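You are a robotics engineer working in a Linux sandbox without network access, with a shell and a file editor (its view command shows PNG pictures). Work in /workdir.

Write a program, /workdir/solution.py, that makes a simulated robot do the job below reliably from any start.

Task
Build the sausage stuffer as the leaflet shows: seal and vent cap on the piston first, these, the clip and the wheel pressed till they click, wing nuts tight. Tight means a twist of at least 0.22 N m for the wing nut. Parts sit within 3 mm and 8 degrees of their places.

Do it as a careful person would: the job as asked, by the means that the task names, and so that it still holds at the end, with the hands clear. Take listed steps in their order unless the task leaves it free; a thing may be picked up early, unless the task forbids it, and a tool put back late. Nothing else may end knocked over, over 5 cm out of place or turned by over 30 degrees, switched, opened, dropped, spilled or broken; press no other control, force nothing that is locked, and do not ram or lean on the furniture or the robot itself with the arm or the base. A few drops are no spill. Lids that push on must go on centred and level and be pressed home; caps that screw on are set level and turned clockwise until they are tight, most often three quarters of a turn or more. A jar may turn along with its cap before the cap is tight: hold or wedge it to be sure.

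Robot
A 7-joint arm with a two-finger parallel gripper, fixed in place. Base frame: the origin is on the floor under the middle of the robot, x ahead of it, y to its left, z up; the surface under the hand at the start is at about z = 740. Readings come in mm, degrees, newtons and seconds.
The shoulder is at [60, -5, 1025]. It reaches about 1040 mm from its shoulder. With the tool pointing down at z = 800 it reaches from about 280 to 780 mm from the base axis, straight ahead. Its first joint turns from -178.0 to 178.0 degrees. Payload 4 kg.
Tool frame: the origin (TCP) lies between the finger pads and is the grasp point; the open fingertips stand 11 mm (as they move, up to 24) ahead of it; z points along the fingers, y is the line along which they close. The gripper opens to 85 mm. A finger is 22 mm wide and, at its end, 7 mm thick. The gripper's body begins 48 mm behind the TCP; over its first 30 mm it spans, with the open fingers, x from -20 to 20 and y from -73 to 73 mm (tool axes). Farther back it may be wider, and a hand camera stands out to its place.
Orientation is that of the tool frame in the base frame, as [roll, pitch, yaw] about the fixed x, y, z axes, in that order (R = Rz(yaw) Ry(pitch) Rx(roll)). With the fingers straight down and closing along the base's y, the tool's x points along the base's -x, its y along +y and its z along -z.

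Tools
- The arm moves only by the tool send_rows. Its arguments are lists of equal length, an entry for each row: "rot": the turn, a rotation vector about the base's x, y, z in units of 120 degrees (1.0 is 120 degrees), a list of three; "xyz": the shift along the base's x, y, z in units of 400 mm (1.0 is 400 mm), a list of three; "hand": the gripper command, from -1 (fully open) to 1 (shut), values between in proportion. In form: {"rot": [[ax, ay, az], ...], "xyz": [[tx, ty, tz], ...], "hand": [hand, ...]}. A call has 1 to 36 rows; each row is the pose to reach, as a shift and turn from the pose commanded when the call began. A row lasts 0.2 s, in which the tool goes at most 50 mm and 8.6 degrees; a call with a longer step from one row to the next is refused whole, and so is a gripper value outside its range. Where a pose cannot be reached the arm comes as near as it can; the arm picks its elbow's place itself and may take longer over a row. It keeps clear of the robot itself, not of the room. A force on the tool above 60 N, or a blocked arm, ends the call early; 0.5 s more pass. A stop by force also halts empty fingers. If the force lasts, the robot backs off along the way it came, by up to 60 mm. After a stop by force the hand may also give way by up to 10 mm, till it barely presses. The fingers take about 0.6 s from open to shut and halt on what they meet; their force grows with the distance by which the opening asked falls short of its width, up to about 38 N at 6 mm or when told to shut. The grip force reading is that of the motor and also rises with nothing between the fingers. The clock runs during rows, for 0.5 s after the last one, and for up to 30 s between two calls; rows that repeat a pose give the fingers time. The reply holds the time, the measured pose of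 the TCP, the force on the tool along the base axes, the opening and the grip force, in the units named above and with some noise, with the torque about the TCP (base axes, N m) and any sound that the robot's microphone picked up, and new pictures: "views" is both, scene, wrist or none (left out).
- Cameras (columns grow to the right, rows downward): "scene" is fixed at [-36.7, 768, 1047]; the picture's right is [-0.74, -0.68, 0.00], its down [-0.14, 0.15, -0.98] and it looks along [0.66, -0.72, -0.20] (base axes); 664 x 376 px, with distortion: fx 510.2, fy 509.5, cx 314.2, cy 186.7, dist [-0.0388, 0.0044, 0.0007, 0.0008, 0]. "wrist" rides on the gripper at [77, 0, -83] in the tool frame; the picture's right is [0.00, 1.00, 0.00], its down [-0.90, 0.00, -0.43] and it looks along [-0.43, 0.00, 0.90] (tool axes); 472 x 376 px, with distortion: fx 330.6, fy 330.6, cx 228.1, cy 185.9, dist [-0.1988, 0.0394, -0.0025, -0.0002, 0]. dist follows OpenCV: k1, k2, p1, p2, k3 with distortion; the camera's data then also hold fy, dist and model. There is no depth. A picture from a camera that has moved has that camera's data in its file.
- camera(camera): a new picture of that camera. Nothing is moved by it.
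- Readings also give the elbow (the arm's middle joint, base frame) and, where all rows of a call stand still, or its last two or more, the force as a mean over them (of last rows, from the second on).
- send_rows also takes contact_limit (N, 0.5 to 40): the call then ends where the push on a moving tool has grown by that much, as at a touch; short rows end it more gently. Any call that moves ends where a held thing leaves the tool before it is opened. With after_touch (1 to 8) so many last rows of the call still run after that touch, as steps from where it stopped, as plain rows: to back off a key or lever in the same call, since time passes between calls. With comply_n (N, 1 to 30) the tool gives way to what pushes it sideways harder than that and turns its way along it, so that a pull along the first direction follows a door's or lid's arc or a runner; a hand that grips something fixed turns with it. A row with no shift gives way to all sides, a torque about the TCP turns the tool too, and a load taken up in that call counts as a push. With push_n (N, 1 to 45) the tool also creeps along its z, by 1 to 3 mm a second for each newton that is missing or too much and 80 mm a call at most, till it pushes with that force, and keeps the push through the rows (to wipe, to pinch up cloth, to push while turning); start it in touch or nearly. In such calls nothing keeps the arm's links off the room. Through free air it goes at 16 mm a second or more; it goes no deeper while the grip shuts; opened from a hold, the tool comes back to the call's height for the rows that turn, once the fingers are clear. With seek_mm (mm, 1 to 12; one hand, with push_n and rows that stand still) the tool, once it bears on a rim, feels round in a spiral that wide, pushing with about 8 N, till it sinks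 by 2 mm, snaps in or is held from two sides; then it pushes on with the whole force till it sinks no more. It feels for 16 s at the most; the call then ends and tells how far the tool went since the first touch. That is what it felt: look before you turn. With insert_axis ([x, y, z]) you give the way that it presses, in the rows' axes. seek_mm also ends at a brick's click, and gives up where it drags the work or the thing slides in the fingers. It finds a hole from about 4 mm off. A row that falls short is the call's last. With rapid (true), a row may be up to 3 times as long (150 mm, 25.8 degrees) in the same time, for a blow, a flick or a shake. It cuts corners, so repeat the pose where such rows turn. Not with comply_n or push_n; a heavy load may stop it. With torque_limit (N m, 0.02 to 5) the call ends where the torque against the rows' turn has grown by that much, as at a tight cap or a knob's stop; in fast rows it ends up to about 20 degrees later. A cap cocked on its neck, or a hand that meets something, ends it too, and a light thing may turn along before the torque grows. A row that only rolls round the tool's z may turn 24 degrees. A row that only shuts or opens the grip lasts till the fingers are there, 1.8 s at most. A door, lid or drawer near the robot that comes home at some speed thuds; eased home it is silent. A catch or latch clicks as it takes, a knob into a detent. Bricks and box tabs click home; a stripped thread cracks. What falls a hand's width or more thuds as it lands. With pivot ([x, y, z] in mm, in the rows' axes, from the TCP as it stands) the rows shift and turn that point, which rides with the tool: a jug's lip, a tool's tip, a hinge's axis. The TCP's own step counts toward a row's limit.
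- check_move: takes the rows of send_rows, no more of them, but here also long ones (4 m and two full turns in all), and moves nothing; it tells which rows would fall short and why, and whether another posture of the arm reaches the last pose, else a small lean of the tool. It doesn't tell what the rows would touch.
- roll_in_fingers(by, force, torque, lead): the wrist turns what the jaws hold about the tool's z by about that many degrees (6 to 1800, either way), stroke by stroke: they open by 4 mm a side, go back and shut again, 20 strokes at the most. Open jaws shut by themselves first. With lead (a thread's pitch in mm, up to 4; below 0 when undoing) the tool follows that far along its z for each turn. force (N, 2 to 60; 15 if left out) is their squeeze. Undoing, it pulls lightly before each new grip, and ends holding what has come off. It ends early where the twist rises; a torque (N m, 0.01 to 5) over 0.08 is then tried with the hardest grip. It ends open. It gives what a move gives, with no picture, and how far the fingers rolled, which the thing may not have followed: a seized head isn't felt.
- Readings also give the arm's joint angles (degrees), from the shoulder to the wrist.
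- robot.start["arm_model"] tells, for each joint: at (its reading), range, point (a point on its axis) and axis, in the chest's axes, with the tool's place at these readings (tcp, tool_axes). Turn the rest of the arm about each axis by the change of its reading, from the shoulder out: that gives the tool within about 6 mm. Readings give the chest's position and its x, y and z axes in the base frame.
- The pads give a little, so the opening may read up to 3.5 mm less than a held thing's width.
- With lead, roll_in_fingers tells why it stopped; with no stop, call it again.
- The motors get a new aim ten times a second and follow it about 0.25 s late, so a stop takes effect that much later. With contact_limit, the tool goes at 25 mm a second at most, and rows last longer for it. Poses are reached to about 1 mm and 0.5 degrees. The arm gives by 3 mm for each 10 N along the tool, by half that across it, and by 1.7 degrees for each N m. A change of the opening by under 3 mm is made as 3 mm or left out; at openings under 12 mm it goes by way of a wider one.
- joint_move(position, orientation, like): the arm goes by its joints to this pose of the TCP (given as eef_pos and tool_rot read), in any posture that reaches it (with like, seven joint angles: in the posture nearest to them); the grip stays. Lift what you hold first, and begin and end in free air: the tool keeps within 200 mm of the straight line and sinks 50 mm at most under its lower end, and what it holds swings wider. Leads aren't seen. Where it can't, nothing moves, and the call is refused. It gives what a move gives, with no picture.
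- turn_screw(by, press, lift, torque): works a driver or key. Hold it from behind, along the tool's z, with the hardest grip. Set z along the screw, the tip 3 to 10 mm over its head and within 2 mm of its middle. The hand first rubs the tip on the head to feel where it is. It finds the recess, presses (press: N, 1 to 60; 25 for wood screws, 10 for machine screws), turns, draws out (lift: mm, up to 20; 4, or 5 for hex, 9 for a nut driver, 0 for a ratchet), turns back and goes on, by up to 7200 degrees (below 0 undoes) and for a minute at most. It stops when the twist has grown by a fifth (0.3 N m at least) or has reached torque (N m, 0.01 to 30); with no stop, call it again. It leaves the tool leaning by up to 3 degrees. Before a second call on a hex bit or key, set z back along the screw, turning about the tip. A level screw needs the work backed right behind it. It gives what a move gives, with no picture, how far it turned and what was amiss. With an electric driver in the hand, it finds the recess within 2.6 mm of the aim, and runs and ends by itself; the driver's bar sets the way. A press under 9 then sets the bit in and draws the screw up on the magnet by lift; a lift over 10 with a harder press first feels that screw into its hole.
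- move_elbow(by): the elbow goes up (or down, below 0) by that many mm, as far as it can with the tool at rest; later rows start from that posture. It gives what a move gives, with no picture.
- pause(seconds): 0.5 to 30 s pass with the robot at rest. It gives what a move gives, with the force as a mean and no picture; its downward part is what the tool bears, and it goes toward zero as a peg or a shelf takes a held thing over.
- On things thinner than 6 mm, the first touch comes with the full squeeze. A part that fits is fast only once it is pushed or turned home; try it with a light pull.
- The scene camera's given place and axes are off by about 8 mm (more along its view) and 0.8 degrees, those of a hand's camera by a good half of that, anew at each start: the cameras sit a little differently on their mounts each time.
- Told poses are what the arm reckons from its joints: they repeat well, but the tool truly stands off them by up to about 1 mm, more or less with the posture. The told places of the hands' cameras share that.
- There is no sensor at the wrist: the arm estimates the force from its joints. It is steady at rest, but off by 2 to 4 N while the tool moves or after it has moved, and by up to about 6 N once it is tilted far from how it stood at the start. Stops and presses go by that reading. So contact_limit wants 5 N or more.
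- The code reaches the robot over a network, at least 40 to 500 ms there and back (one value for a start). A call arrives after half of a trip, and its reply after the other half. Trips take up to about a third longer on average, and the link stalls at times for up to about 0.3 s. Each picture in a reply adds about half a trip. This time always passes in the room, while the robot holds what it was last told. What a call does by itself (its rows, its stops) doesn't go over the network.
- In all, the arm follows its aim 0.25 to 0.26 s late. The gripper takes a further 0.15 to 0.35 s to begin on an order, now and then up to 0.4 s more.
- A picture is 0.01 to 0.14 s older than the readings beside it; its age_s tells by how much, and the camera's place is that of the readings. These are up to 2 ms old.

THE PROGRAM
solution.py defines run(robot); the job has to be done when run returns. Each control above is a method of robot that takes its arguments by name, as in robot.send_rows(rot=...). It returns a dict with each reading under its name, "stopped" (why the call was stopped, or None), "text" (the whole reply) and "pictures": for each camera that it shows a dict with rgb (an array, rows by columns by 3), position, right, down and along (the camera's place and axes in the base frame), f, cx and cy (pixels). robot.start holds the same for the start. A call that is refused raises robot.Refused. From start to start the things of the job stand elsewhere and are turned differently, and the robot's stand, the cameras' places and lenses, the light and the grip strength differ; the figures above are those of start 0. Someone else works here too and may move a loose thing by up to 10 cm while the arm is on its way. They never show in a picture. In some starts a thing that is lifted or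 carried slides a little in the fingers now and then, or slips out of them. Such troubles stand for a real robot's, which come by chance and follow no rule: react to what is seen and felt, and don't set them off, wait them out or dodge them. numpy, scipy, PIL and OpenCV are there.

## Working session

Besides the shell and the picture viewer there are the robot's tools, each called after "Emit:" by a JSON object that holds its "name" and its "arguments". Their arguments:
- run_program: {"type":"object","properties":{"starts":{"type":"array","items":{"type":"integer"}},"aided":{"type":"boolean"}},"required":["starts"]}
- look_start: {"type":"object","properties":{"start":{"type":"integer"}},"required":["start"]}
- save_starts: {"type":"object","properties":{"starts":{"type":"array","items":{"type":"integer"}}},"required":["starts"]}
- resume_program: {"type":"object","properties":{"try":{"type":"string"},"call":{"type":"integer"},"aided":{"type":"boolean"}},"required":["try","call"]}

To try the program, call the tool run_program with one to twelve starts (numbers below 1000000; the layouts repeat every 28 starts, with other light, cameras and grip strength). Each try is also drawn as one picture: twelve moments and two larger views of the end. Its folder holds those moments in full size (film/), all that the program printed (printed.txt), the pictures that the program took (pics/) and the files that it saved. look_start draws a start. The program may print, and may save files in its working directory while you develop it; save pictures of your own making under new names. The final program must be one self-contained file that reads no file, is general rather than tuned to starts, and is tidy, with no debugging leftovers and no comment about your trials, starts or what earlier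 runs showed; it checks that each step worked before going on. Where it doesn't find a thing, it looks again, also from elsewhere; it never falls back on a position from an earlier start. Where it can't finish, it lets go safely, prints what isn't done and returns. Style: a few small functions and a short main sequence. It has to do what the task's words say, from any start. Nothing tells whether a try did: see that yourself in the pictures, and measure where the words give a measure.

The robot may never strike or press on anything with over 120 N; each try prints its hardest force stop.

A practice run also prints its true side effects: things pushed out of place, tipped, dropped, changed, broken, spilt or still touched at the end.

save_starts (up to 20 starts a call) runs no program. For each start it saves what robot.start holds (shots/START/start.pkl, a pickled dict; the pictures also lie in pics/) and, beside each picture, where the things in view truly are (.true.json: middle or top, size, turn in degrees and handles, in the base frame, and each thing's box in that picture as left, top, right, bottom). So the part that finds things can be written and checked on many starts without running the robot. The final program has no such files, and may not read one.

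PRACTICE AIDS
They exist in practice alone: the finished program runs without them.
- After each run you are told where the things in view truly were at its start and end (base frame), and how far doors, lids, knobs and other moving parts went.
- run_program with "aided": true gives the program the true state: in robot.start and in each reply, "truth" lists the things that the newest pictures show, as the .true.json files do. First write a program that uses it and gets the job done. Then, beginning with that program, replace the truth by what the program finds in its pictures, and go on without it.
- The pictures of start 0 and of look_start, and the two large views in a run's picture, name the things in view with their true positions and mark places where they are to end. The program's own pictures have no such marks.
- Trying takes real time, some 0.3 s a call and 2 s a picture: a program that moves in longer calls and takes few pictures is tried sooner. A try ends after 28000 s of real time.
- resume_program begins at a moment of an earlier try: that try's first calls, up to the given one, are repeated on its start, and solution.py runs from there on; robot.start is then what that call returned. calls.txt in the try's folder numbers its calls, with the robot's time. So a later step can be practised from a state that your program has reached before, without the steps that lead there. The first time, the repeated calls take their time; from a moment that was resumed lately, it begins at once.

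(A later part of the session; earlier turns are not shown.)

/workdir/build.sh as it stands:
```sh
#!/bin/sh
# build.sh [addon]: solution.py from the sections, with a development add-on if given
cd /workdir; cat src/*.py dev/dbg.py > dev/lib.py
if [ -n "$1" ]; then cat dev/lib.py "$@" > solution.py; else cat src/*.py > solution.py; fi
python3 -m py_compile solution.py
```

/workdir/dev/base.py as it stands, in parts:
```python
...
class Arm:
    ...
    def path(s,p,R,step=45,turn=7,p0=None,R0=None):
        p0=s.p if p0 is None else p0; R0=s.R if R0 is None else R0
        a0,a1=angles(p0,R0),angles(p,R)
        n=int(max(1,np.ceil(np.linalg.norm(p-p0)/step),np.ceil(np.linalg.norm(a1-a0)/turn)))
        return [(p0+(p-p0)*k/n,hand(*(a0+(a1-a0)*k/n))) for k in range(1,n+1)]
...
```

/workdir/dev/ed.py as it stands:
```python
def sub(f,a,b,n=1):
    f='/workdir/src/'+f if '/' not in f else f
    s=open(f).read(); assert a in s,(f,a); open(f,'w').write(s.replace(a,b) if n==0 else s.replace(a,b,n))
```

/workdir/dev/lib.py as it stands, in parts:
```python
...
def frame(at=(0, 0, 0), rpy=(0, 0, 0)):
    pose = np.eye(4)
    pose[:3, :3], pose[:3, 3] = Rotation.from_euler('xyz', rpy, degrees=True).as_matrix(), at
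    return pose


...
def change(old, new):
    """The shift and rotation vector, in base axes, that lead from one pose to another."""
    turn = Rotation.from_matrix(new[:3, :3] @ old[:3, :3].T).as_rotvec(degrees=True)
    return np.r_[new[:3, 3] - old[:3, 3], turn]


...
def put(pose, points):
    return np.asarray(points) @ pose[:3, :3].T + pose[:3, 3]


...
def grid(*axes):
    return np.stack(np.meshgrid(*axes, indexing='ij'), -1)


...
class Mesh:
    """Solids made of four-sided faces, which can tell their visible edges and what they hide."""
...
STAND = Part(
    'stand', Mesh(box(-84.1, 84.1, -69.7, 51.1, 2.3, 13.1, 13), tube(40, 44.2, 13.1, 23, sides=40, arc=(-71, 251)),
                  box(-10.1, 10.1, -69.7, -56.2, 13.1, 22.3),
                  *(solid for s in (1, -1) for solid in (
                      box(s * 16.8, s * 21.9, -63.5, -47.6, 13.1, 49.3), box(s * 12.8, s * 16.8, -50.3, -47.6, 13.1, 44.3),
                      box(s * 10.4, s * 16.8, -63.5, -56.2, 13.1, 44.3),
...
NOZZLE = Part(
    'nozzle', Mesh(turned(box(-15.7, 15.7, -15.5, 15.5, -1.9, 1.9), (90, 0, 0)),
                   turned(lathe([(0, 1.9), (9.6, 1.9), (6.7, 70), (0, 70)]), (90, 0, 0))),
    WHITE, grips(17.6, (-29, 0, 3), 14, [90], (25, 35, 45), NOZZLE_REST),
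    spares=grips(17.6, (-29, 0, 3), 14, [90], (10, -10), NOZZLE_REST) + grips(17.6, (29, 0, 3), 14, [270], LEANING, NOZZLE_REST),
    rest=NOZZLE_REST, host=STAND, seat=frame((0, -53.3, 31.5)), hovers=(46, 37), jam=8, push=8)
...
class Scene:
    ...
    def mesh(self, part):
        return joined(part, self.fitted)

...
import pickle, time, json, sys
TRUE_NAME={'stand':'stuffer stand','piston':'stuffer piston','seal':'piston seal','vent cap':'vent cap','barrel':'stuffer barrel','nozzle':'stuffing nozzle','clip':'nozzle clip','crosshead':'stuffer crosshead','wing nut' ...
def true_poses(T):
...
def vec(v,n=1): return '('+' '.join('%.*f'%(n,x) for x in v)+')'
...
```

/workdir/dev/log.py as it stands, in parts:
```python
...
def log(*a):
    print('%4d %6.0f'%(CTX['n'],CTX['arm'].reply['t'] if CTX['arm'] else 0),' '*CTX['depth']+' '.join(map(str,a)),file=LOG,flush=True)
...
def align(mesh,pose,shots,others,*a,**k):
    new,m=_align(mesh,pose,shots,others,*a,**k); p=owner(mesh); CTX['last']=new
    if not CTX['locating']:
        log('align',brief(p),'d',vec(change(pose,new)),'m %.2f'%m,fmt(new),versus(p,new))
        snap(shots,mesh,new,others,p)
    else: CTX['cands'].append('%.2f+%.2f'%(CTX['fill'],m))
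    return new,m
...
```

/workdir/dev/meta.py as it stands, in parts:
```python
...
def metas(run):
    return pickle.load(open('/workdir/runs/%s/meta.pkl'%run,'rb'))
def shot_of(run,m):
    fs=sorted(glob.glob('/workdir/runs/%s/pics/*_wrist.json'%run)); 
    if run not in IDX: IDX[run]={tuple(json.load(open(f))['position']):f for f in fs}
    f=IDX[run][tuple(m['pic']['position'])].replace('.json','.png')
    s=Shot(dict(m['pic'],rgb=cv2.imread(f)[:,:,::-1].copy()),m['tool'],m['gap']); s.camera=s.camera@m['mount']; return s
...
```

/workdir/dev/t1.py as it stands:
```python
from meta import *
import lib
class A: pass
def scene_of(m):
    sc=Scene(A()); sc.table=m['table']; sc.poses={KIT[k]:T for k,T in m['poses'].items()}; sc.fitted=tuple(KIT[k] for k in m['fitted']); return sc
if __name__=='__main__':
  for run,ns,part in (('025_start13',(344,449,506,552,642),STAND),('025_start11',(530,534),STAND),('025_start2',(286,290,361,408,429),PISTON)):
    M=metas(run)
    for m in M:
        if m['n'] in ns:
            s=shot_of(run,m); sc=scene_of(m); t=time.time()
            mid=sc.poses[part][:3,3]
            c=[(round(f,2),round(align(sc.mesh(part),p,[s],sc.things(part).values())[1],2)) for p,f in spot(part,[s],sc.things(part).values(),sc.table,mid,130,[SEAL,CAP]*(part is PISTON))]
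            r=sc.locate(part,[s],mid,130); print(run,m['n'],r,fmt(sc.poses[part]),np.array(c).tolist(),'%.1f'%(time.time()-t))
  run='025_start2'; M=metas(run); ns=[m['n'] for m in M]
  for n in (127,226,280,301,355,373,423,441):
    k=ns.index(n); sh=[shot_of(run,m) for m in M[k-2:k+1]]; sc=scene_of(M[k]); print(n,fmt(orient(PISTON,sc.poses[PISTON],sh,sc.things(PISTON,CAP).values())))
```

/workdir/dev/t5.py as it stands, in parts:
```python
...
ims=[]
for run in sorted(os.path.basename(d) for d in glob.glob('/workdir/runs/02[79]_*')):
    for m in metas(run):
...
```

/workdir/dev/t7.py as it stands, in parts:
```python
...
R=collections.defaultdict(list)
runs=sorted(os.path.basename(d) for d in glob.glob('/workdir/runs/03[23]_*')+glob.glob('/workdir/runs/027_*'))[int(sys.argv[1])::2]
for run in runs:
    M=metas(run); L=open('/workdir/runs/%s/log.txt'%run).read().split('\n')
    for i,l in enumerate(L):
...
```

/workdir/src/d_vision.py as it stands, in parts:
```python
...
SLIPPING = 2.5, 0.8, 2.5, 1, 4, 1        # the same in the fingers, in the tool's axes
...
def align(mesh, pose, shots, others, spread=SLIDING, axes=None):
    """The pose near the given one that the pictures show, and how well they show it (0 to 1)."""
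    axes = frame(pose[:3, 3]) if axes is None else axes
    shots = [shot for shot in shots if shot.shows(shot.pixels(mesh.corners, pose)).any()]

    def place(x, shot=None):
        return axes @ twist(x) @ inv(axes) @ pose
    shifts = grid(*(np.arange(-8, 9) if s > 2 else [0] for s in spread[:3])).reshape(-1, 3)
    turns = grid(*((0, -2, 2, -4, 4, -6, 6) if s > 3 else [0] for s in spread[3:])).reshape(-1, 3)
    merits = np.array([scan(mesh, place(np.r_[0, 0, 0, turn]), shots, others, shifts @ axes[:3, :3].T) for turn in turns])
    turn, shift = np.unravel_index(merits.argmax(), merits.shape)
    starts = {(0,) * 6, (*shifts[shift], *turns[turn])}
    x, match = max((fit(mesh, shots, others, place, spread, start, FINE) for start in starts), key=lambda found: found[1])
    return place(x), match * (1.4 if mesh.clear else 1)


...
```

View /workdir/tmp/a.png

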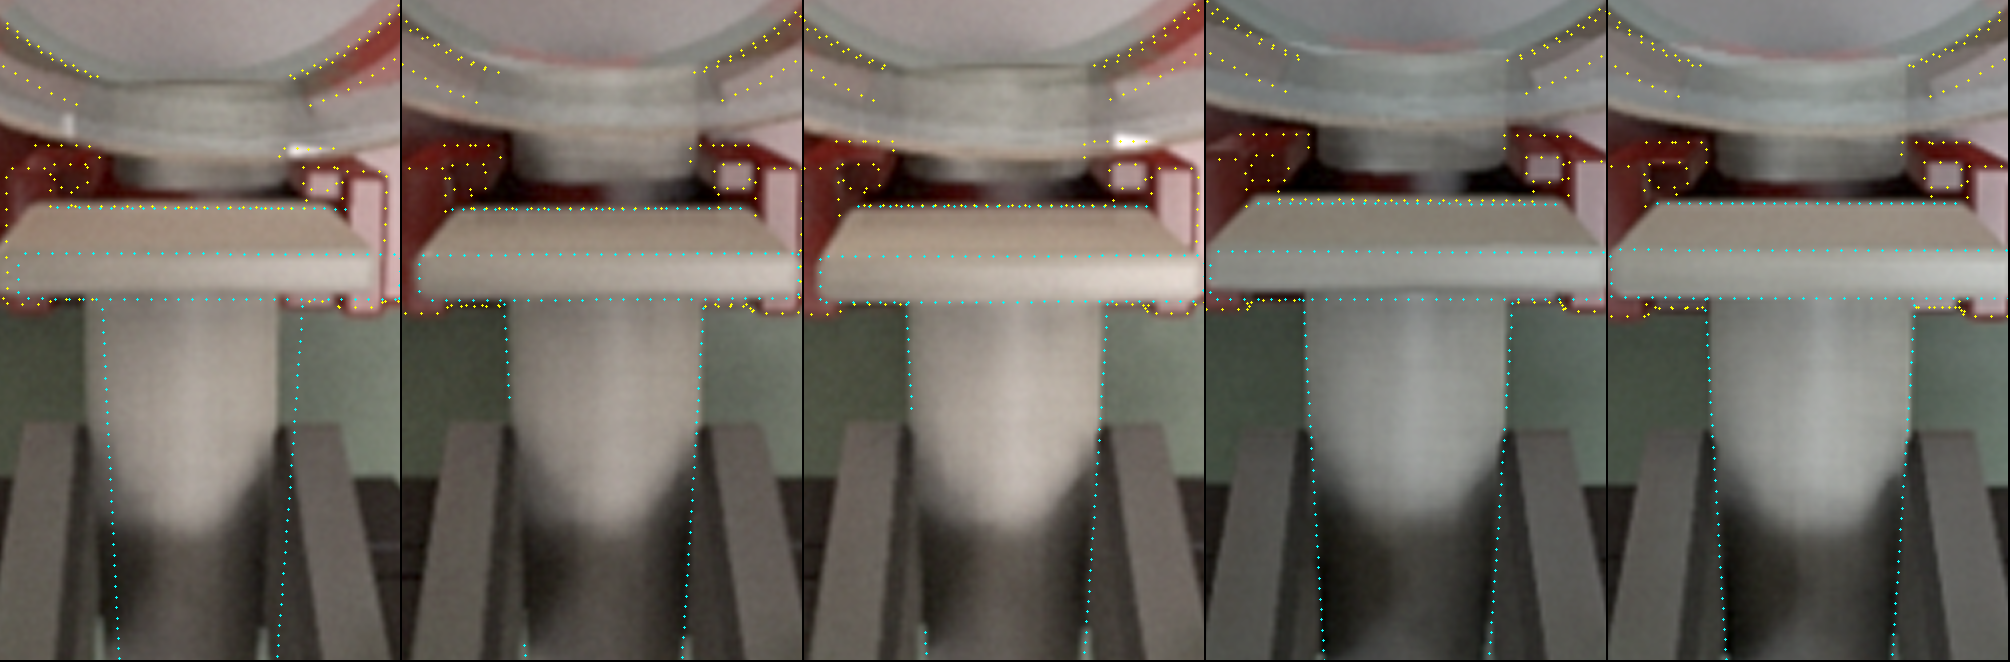

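```bash
cd /workdir/dev; cat > /tmp/e.py <<'E'
from ed import sub
sub('d_vision.py','''    shifts = grid(*(np.arange(-8, 9) if s > 2 else [0] for s in spread[:3])).reshape(-1, 3)''','''    shifts = grid(*(np.arange(-n, n + 1) for n in np.minimum(np.multiply(spread[:3], 3.2), 8).astype(int))).reshape(-1, 3)''')
E
PYTHONPATH=. python3 /tmp/e.py; cd ..; ./build.sh dev/log.py; cd dev; cat > t3.py <<'E'
from t1 import *
import re
POSTS=Mesh(*STAND.mesh.solids[2:6],*STAND.mesh.solids[7:10])
out=[];ims=[]
for run in sorted(os.path.basename(d) for d in glob.glob('/workdir/runs/02[79]_*')+glob.glob('/workdir/runs/03[23]_*')):
    M={m['n']:m for m in metas(run)}; L=open('/workdir/runs/%s/log.txt'%run).read().split('\n')
    last=None
    for i,l in enumerate(L):
        if 'SIGHT nozzle' in l: last=int(l[:4])
        if ' lower ' in l and last:
            stop=L[i+1]; 
            if ' . [' not in stop: last=None; continue
            v=[float(x) for x in stop.split('[')[1].split(']')[0].replace('|','').split()]; tool=frame(v[:3],v[3:])
            m=M[last]; last=None; s=shot_of(run,m); sc=scene_of(m)
            p,mm=align(NOZZLE.mesh,s.tool@m['held'],[s],[],SLIPPING,s.tool); held=inv(s.tool)@p
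            st,m1=align(sc.mesh(STAND),sc.poses[STAND],[s],[(NOZZLE.mesh,p)],(3,3,0,0,0,.5))
            st2,m2=align(POSTS,st,[s],[(NOZZLE.mesh,p)],(.9,.9,0,0,0,.1),st@NOZZLE.seat)
            r=inv(st@NOZZLE.seat)@tool@held; r2=inv(st2@NOZZLE.seat)@tool@held
            b=put(r,(0,0,-15.5)); b2=put(r2,(0,0,-15.5)); hit=r[2,3]>8
            t=[t for t in m['truth'] if t['name']=='stuffing nozzle'][0]
            out.append((hit,'%s %-11s %4d z %4.1f  x %4.1f y %4.1f | local x %4.1f y %4.1f m %.2f| rot %s m %.2f tilt %d'%('HIT ' if hit else 'in  ',run[1:],m['n'],r[2,3],*b[:2],*b2[:2],m2,vec(change(np.eye(4),r)[3:]),mm,t['tilt'])))
for h,l in sorted(out): print(l)
E
python3 t3.py
```

```text
in   27_start13   451 z  0.7  x -0.5 y  0.9 | local x -0.4 y  0.9 m 0.57| rot (0.9 -0.1 0.3) m 0.69 tilt 0
in   27_start3    295 z -0.2  x  0.1 y -0.1 | local x -0.4 y -0.3 m 0.56| rot (0.8 0.2 -0.1) m 0.76 tilt 0
in   27_start7    366 z  0.0  x -1.2 y  0.4 | local x -1.1 y  0.3 m 0.57| rot (1.4 0.4 0.5) m 0.77 tilt 0
in   27_start8    352 z -0.3  x -0.3 y  0.9 | local x -0.7 y  0.8 m 0.62| rot (1.4 0.4 -0.1) m 0.74 tilt 1
in   29_start12   390 z  0.5  x  0.1 y  1.0 | local x  0.1 y  1.0 m 0.58| rot (0.8 0.2 -0.1) m 0.75 tilt 0
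in   29_start14   323 z -0.1  x -1.1 y -0.1 | local x -1.1 y -0.2 m 0.56| rot (0.2 -0.1 -0.0) m 0.70 tilt 0
in   29_start16   394 z  0.5  x  0.3 y  0.4 | local x  0.4 y  0.3 m 0.56| rot (0.9 -0.1 -0.1) m 0.72 tilt 0
in   29_start17   310 z -0.0  x -0.5 y  0.4 | local x -0.1 y  0.6 m 0.53| rot (0.2 0.0 -0.5) m 0.67 tilt 0
in   29_start18   349 z  0.7  x  0.3 y  1.1 | local x  0.2 y  0.9 m 0.56| rot (1.2 0.1 -0.2) m 0.79 tilt 0
in   29_start19   493 z -0.3  x  0.4 y -0.4 | local x  0.6 y  0.2 m 0.52| rot (0.4 -0.1 -0.8) m 0.72 tilt 1
in   29_start20   341 z  0.6  x  1.0 y  1.1 | local x  0.2 y  1.0 m 0.55| rot (0.9 -0.0 0.5) m 0.75 tilt 1
in   29_start21   430 z  0.2  x -0.7 y  0.7 | local x -0.5 y  0.5 m 0.56| rot (0.3 -0.2 0.1) m 0.67 tilt 0
in   29_start22   403 z  0.2  x -1.0 y  0.4 | local x -0.5 y  0.2 m 0.37| rot (-0.2 -0.2 0.0) m 0.74 tilt 6
in   29_start5    417 z  0.5  x  0.2 y  0.6 | local x  0.2 y  0.6 m 0.46| rot (1.2 -0.2 -0.2) m 0.64 tilt 0
in   29_start6    351 z  0.6  x  0.1 y  0.8 | local x -0.7 y  0.7 m 0.55| rot (1.0 -0.0 -0.3) m 0.73 tilt 0
in   29_start9    420 z  0.9  x -0.0 y  1.2 | local x  0.2 y  1.0 m 0.60| rot (1.2 0.0 -0.1) m 0.66 tilt 0
in   32_start12   379 z  0.5  x -0.4 y  0.9 | local x -0.2 y  1.0 m 0.59| rot (1.1 0.1 -0.2) m 0.72 tilt 1
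in   33_start17   330 z  0.5  x -0.4 y  1.3 | local x -0.3 y  1.4 m 0.50| rot (1.5 -0.0 -0.2) m 0.66 tilt 0
in   33_start18   438 z  0.5  x  1.1 y -0.2 | local x  0.3 y -0.3 m 0.55| rot (0.2 -0.1 0.2) m 0.74 tilt 5
in   33_start19   558 z  0.8  x  0.3 y  1.1 | local x -0.5 y  1.0 m 0.62| rot (0.6 0.2 0.2) m 0.69 tilt 0
in   33_start20   469 z  0.6  x -1.0 y  0.5 | local x -0.7 y  0.3 m 0.58| rot (1.0 -0.0 -0.2) m 0.70 tilt 1
in   33_start21   543 z  0.6  x -0.1 y  1.0 | local x -0.3 y  1.0 m 0.56| rot (0.5 -0.1 -0.3) m 0.72 tilt 0
in   33_start22   389 z -0.3  x  1.1 y -0.3 | local x  0.2 y -0.6 m 0.58| rot (-0.0 -0.0 0.6) m 0.72 tilt 6
in   33_start23   378 z  0.6  x  0.2 y  0.8 | local x  0.1 y  0.7 m 0.56| rot (0.9 0.1 -0.0) m 0.76 tilt 1
in   33_start24   442 z -0.3  x -0.3 y  0.5 | local x -0.2 y  0.5 m 0.49| rot (0.1 0.1 -0.1) m 0.81 tilt 10
in   33_start26   365 z  0.7  x -1.0 y  0.9 | local x -0.7 y  0.3 m 0.60| rot (1.1 -0.0 -0.1) m 0.70 tilt 1
in   33_start5    315 z  1.1  x  0.4 y  1.1 | local x  0.4 y  1.4 m 0.54| rot (1.9 -0.2 0.0) m 0.68 tilt 0
in   33_start9    476 z  0.3  x -0.6 y  0.3 | local x -0.6 y  0.0 m 0.50| rot (-0.2 -0.2 0.2) m 0.72 tilt 10
HIT  27_start10   341 z 34.9  x  0.9 y  1.0 | local x  1.0 y  0.9 m 0.53| rot (0.9 0.0 -1.2) m 0.64 tilt 0
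HIT  27_start10   351 z 34.8  x  0.8 y  1.8 | local x  0.7 y  1.7 m 0.54| rot (1.4 -0.6 -0.7) m 0.63 tilt 1
HIT  27_start15   365 z 29.0  x -0.9 y  0.3 | local x -1.1 y -0.0 m 0.63| rot (1.1 -0.1 0.6) m 0.73 tilt 0
HIT  27_start2    348 z 33.6  x -1.1 y  1.7 | local x -1.3 y  1.5 m 0.58| rot (0.7 -0.1 0.5) m 0.73 tilt 0
HIT  27_start2    393 z 33.8  x -0.3 y -0.3 | local x -0.5 y -0.5 m 0.57| rot (0.6 -0.1 0.2) m 0.73 tilt 0
HIT  27_start6    354 z 34.6  x -0.6 y  0.7 | local x -1.2 y  0.7 m 0.51| rot (0.9 0.4 0.1) m 0.74 tilt 0
HIT  27_start6    401 z 32.6  x -1.5 y  0.4 | local x -2.2 y  0.5 m 0.51| rot (0.6 0.4 0.4) m 0.68 tilt 1
HIT  27_start6    444 z 34.7  x -1.0 y  0.3 | local x -1.7 y  0.1 m 0.53| rot (1.1 0.2 0.3) m 0.75 tilt 0
HIT  27_start6    490 z 34.5  x -1.7 y  0.9 | local x -2.2 y  0.6 m 0.58| rot (1.1 0.4 0.4) m 0.68 tilt 0
HIT  27_start6    534 z 31.7  x -1.2 y  0.1 | local x -1.5 y -0.6 m 0.45| rot (0.9 0.6 0.2) m 0.74 tilt 0
HIT  29_start19   430 z 33.8  x -2.3 y  0.3 | local x -2.2 y  0.4 m 0.64| rot (-0.2 0.8 0.9) m 0.73 tilt 1
HIT  29_start19   440 z 15.1  x -0.5 y -4.1 | local x -0.2 y -3.8 m 0.54| rot (-0.5 -0.0 -0.5) m 0.37 tilt 15
HIT  29_start19   478 z 33.9  x -2.1 y  0.1 | local x -1.9 y  0.7 m 0.62| rot (0.3 0.5 0.3) m 0.72 tilt 1
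HIT  29_start19   486 z 34.1  x -2.0 y -0.6 | local x -2.0 y -0.5 m 0.59| rot (0.5 0.4 1.0) m 0.75 tilt 1
HIT  29_start22   331 z 27.7  x -0.8 y  1.0 | local x -0.6 y  0.6 m 0.57| rot (0.6 -0.1 -0.5) m 0.75 tilt 0
HIT  29_start22   338 z  9.8  x -0.4 y  0.1 | local x -0.2 y  0.1 m 0.18| rot (0.1 0.1 -0.0) m 0.38 tilt 20
HIT  29_start22   374 z 33.3  x  0.8 y  0.5 | local x  0.9 y  0.2 m 0.61| rot (0.7 -0.2 0.1) m 0.77 tilt 0
HIT  29_start22   386 z 29.5  x  0.2 y  0.8 | local x  0.3 y  0.6 m 0.56| rot (2.3 0.0 0.3) m 0.73 tilt 2
HIT  29_start22   395 z 33.0  x  0.9 y -0.4 | local x  0.9 y -0.7 m 0.55| rot (-0.1 -0.2 -0.0) m 0.80 tilt 11
HIT  33_start18   363 z 33.6  x -0.0 y -0.0 | local x -0.9 y  0.0 m 0.60| rot (1.2 0.4 -0.0) m 0.75 tilt 0
HIT  33_start18   380 z 32.7  x  0.5 y -0.0 | local x -0.4 y -0.3 m 0.56| rot (-0.2 0.3 -0.0) m 0.76 tilt 7
HIT  33_start18   389 z 22.7  x  0.8 y -1.0 | local x  0.7 y -1.5 m 0.33| rot (0.0 0.0 -0.1) m 0.53 tilt 9
HIT  33_start18   429 z 33.4  x -0.0 y  1.2 | local x -0.8 y  1.2 m 0.63| rot (0.5 0.6 -0.1) m 0.77 tilt 1
HIT  33_start20   386 z 27.9  x  0.0 y  1.0 | local x  0.1 y  0.8 m 0.50| rot (0.7 -0.2 -0.5) m 0.69 tilt 0
HIT  33_start20   459 z 34.5  x  0.3 y  0.9 | local x  0.5 y  0.8 m 0.52| rot (0.3 -0.2 -0.4) m 0.74 tilt 0
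HIT  33_start21   424 z 32.5  x  0.8 y  1.2 | local x  0.7 y  0.9 m 0.58| rot (0.2 -0.6 0.2) m 0.72 tilt 0
HIT  33_start21   433 z 33.2  x  0.9 y  0.9 | local x  0.8 y  0.8 m 0.53| rot (0.0 0.0 -0.0) m 0.64 tilt 8
HIT  33_start21   445 z 12.8  x  0.8 y  1.0 | local x  0.3 y  0.7 m 0.36| rot (2.2 -0.6 0.1) m 0.60 tilt 5
HIT  33_start21   454 z 31.8  x  0.2 y  0.9 | local x -0.3 y  0.6 m 0.36| rot (2.0 -0.2 0.3) m 0.61 tilt 5
HIT  33_start21   465 z 30.5  x  0.5 y -0.8 | local x  0.1 y -1.0 m 0.31| rot (0.0 -0.3 0.1) m 0.57 tilt 7
HIT  33_start21   474 z 30.0  x  1.1 y -1.2 | local x  0.5 y -1.4 m 0.28| rot (-0.4 0.5 -0.0) m 0.53 tilt 8
HIT  33_start21   481 z 23.6  x -0.9 y  0.4 | local x -1.1 y  0.3 m 0.21| rot (0.3 -0.3 -0.2) m 0.47 tilt 12
HIT  33_start21   490 z 32.8  x  0.1 y  1.6 | local x -0.1 y  1.7 m 0.24| rot (1.1 -0.0 -0.4) m 0.31 tilt 10
HIT  33_start21   532 z 29.4  x -0.3 y -0.9 | local x -0.5 y -0.9 m 0.60| rot (0.5 0.0 -0.2) m 0.77 tilt 0
HIT  33_start22   373 z 32.1  x  1.3 y  0.9 | local x  0.4 y  0.6 m 0.52| rot (1.7 -0.0 -0.3) m 0.67 tilt 3
HIT  33_start24   436 z 28.6  x -0.6 y  0.8 | local x -0.4 y  0.9 m 0.57| rot (0.3 0.1 -0.3) m 0.74 tilt 0
HIT  33_start9    463 z 29.8  x -0.3 y  1.5 | local x -0.3 y  1.5 m 0.51| rot (1.1 -0.1 0.1) m 0.73 tilt 1
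```

```bash
cd /workdir; ls; wc -l src/*; cat build.sh; cat res.sh
```

```text
__pycache__
build.sh
dev
embed.sh
old
pics
res.sh
runs
shots
solution.py
src
start0
tmp
  148 src/a_geometry.py
  191 src/b_robot.py
  155 src/c_parts.py
  169 src/d_vision.py
   61 src/e_search.py
   99 src/f_plan.py
  159 src/g_scene.py
  261 src/h_fitter.py
   26 src/i_main.py
 1269 total
#!/bin/sh
# build.sh [addon]: solution.py from the sections, with a development add-on if given
cd /workdir; cat src/*.py dev/dbg.py > dev/lib.py
if [ -n "$1" ]; then cat dev/lib.py "$@" > solution.py; else cat src/*.py > solution.py; fi
python3 -m py_compile solution.py
#!/bin/sh
# res.sh state.pkl limit: a build that resumes from a saved state
cd /workdir; python3 -c "
import zlib,base64,sys
print('STATE=%r; LIMIT=$2'%base64.b64encode(zlib.compress(open('$1','rb').read())))" > tmp/state.py
./build.sh dev/log.py tmp/state.py $3
```

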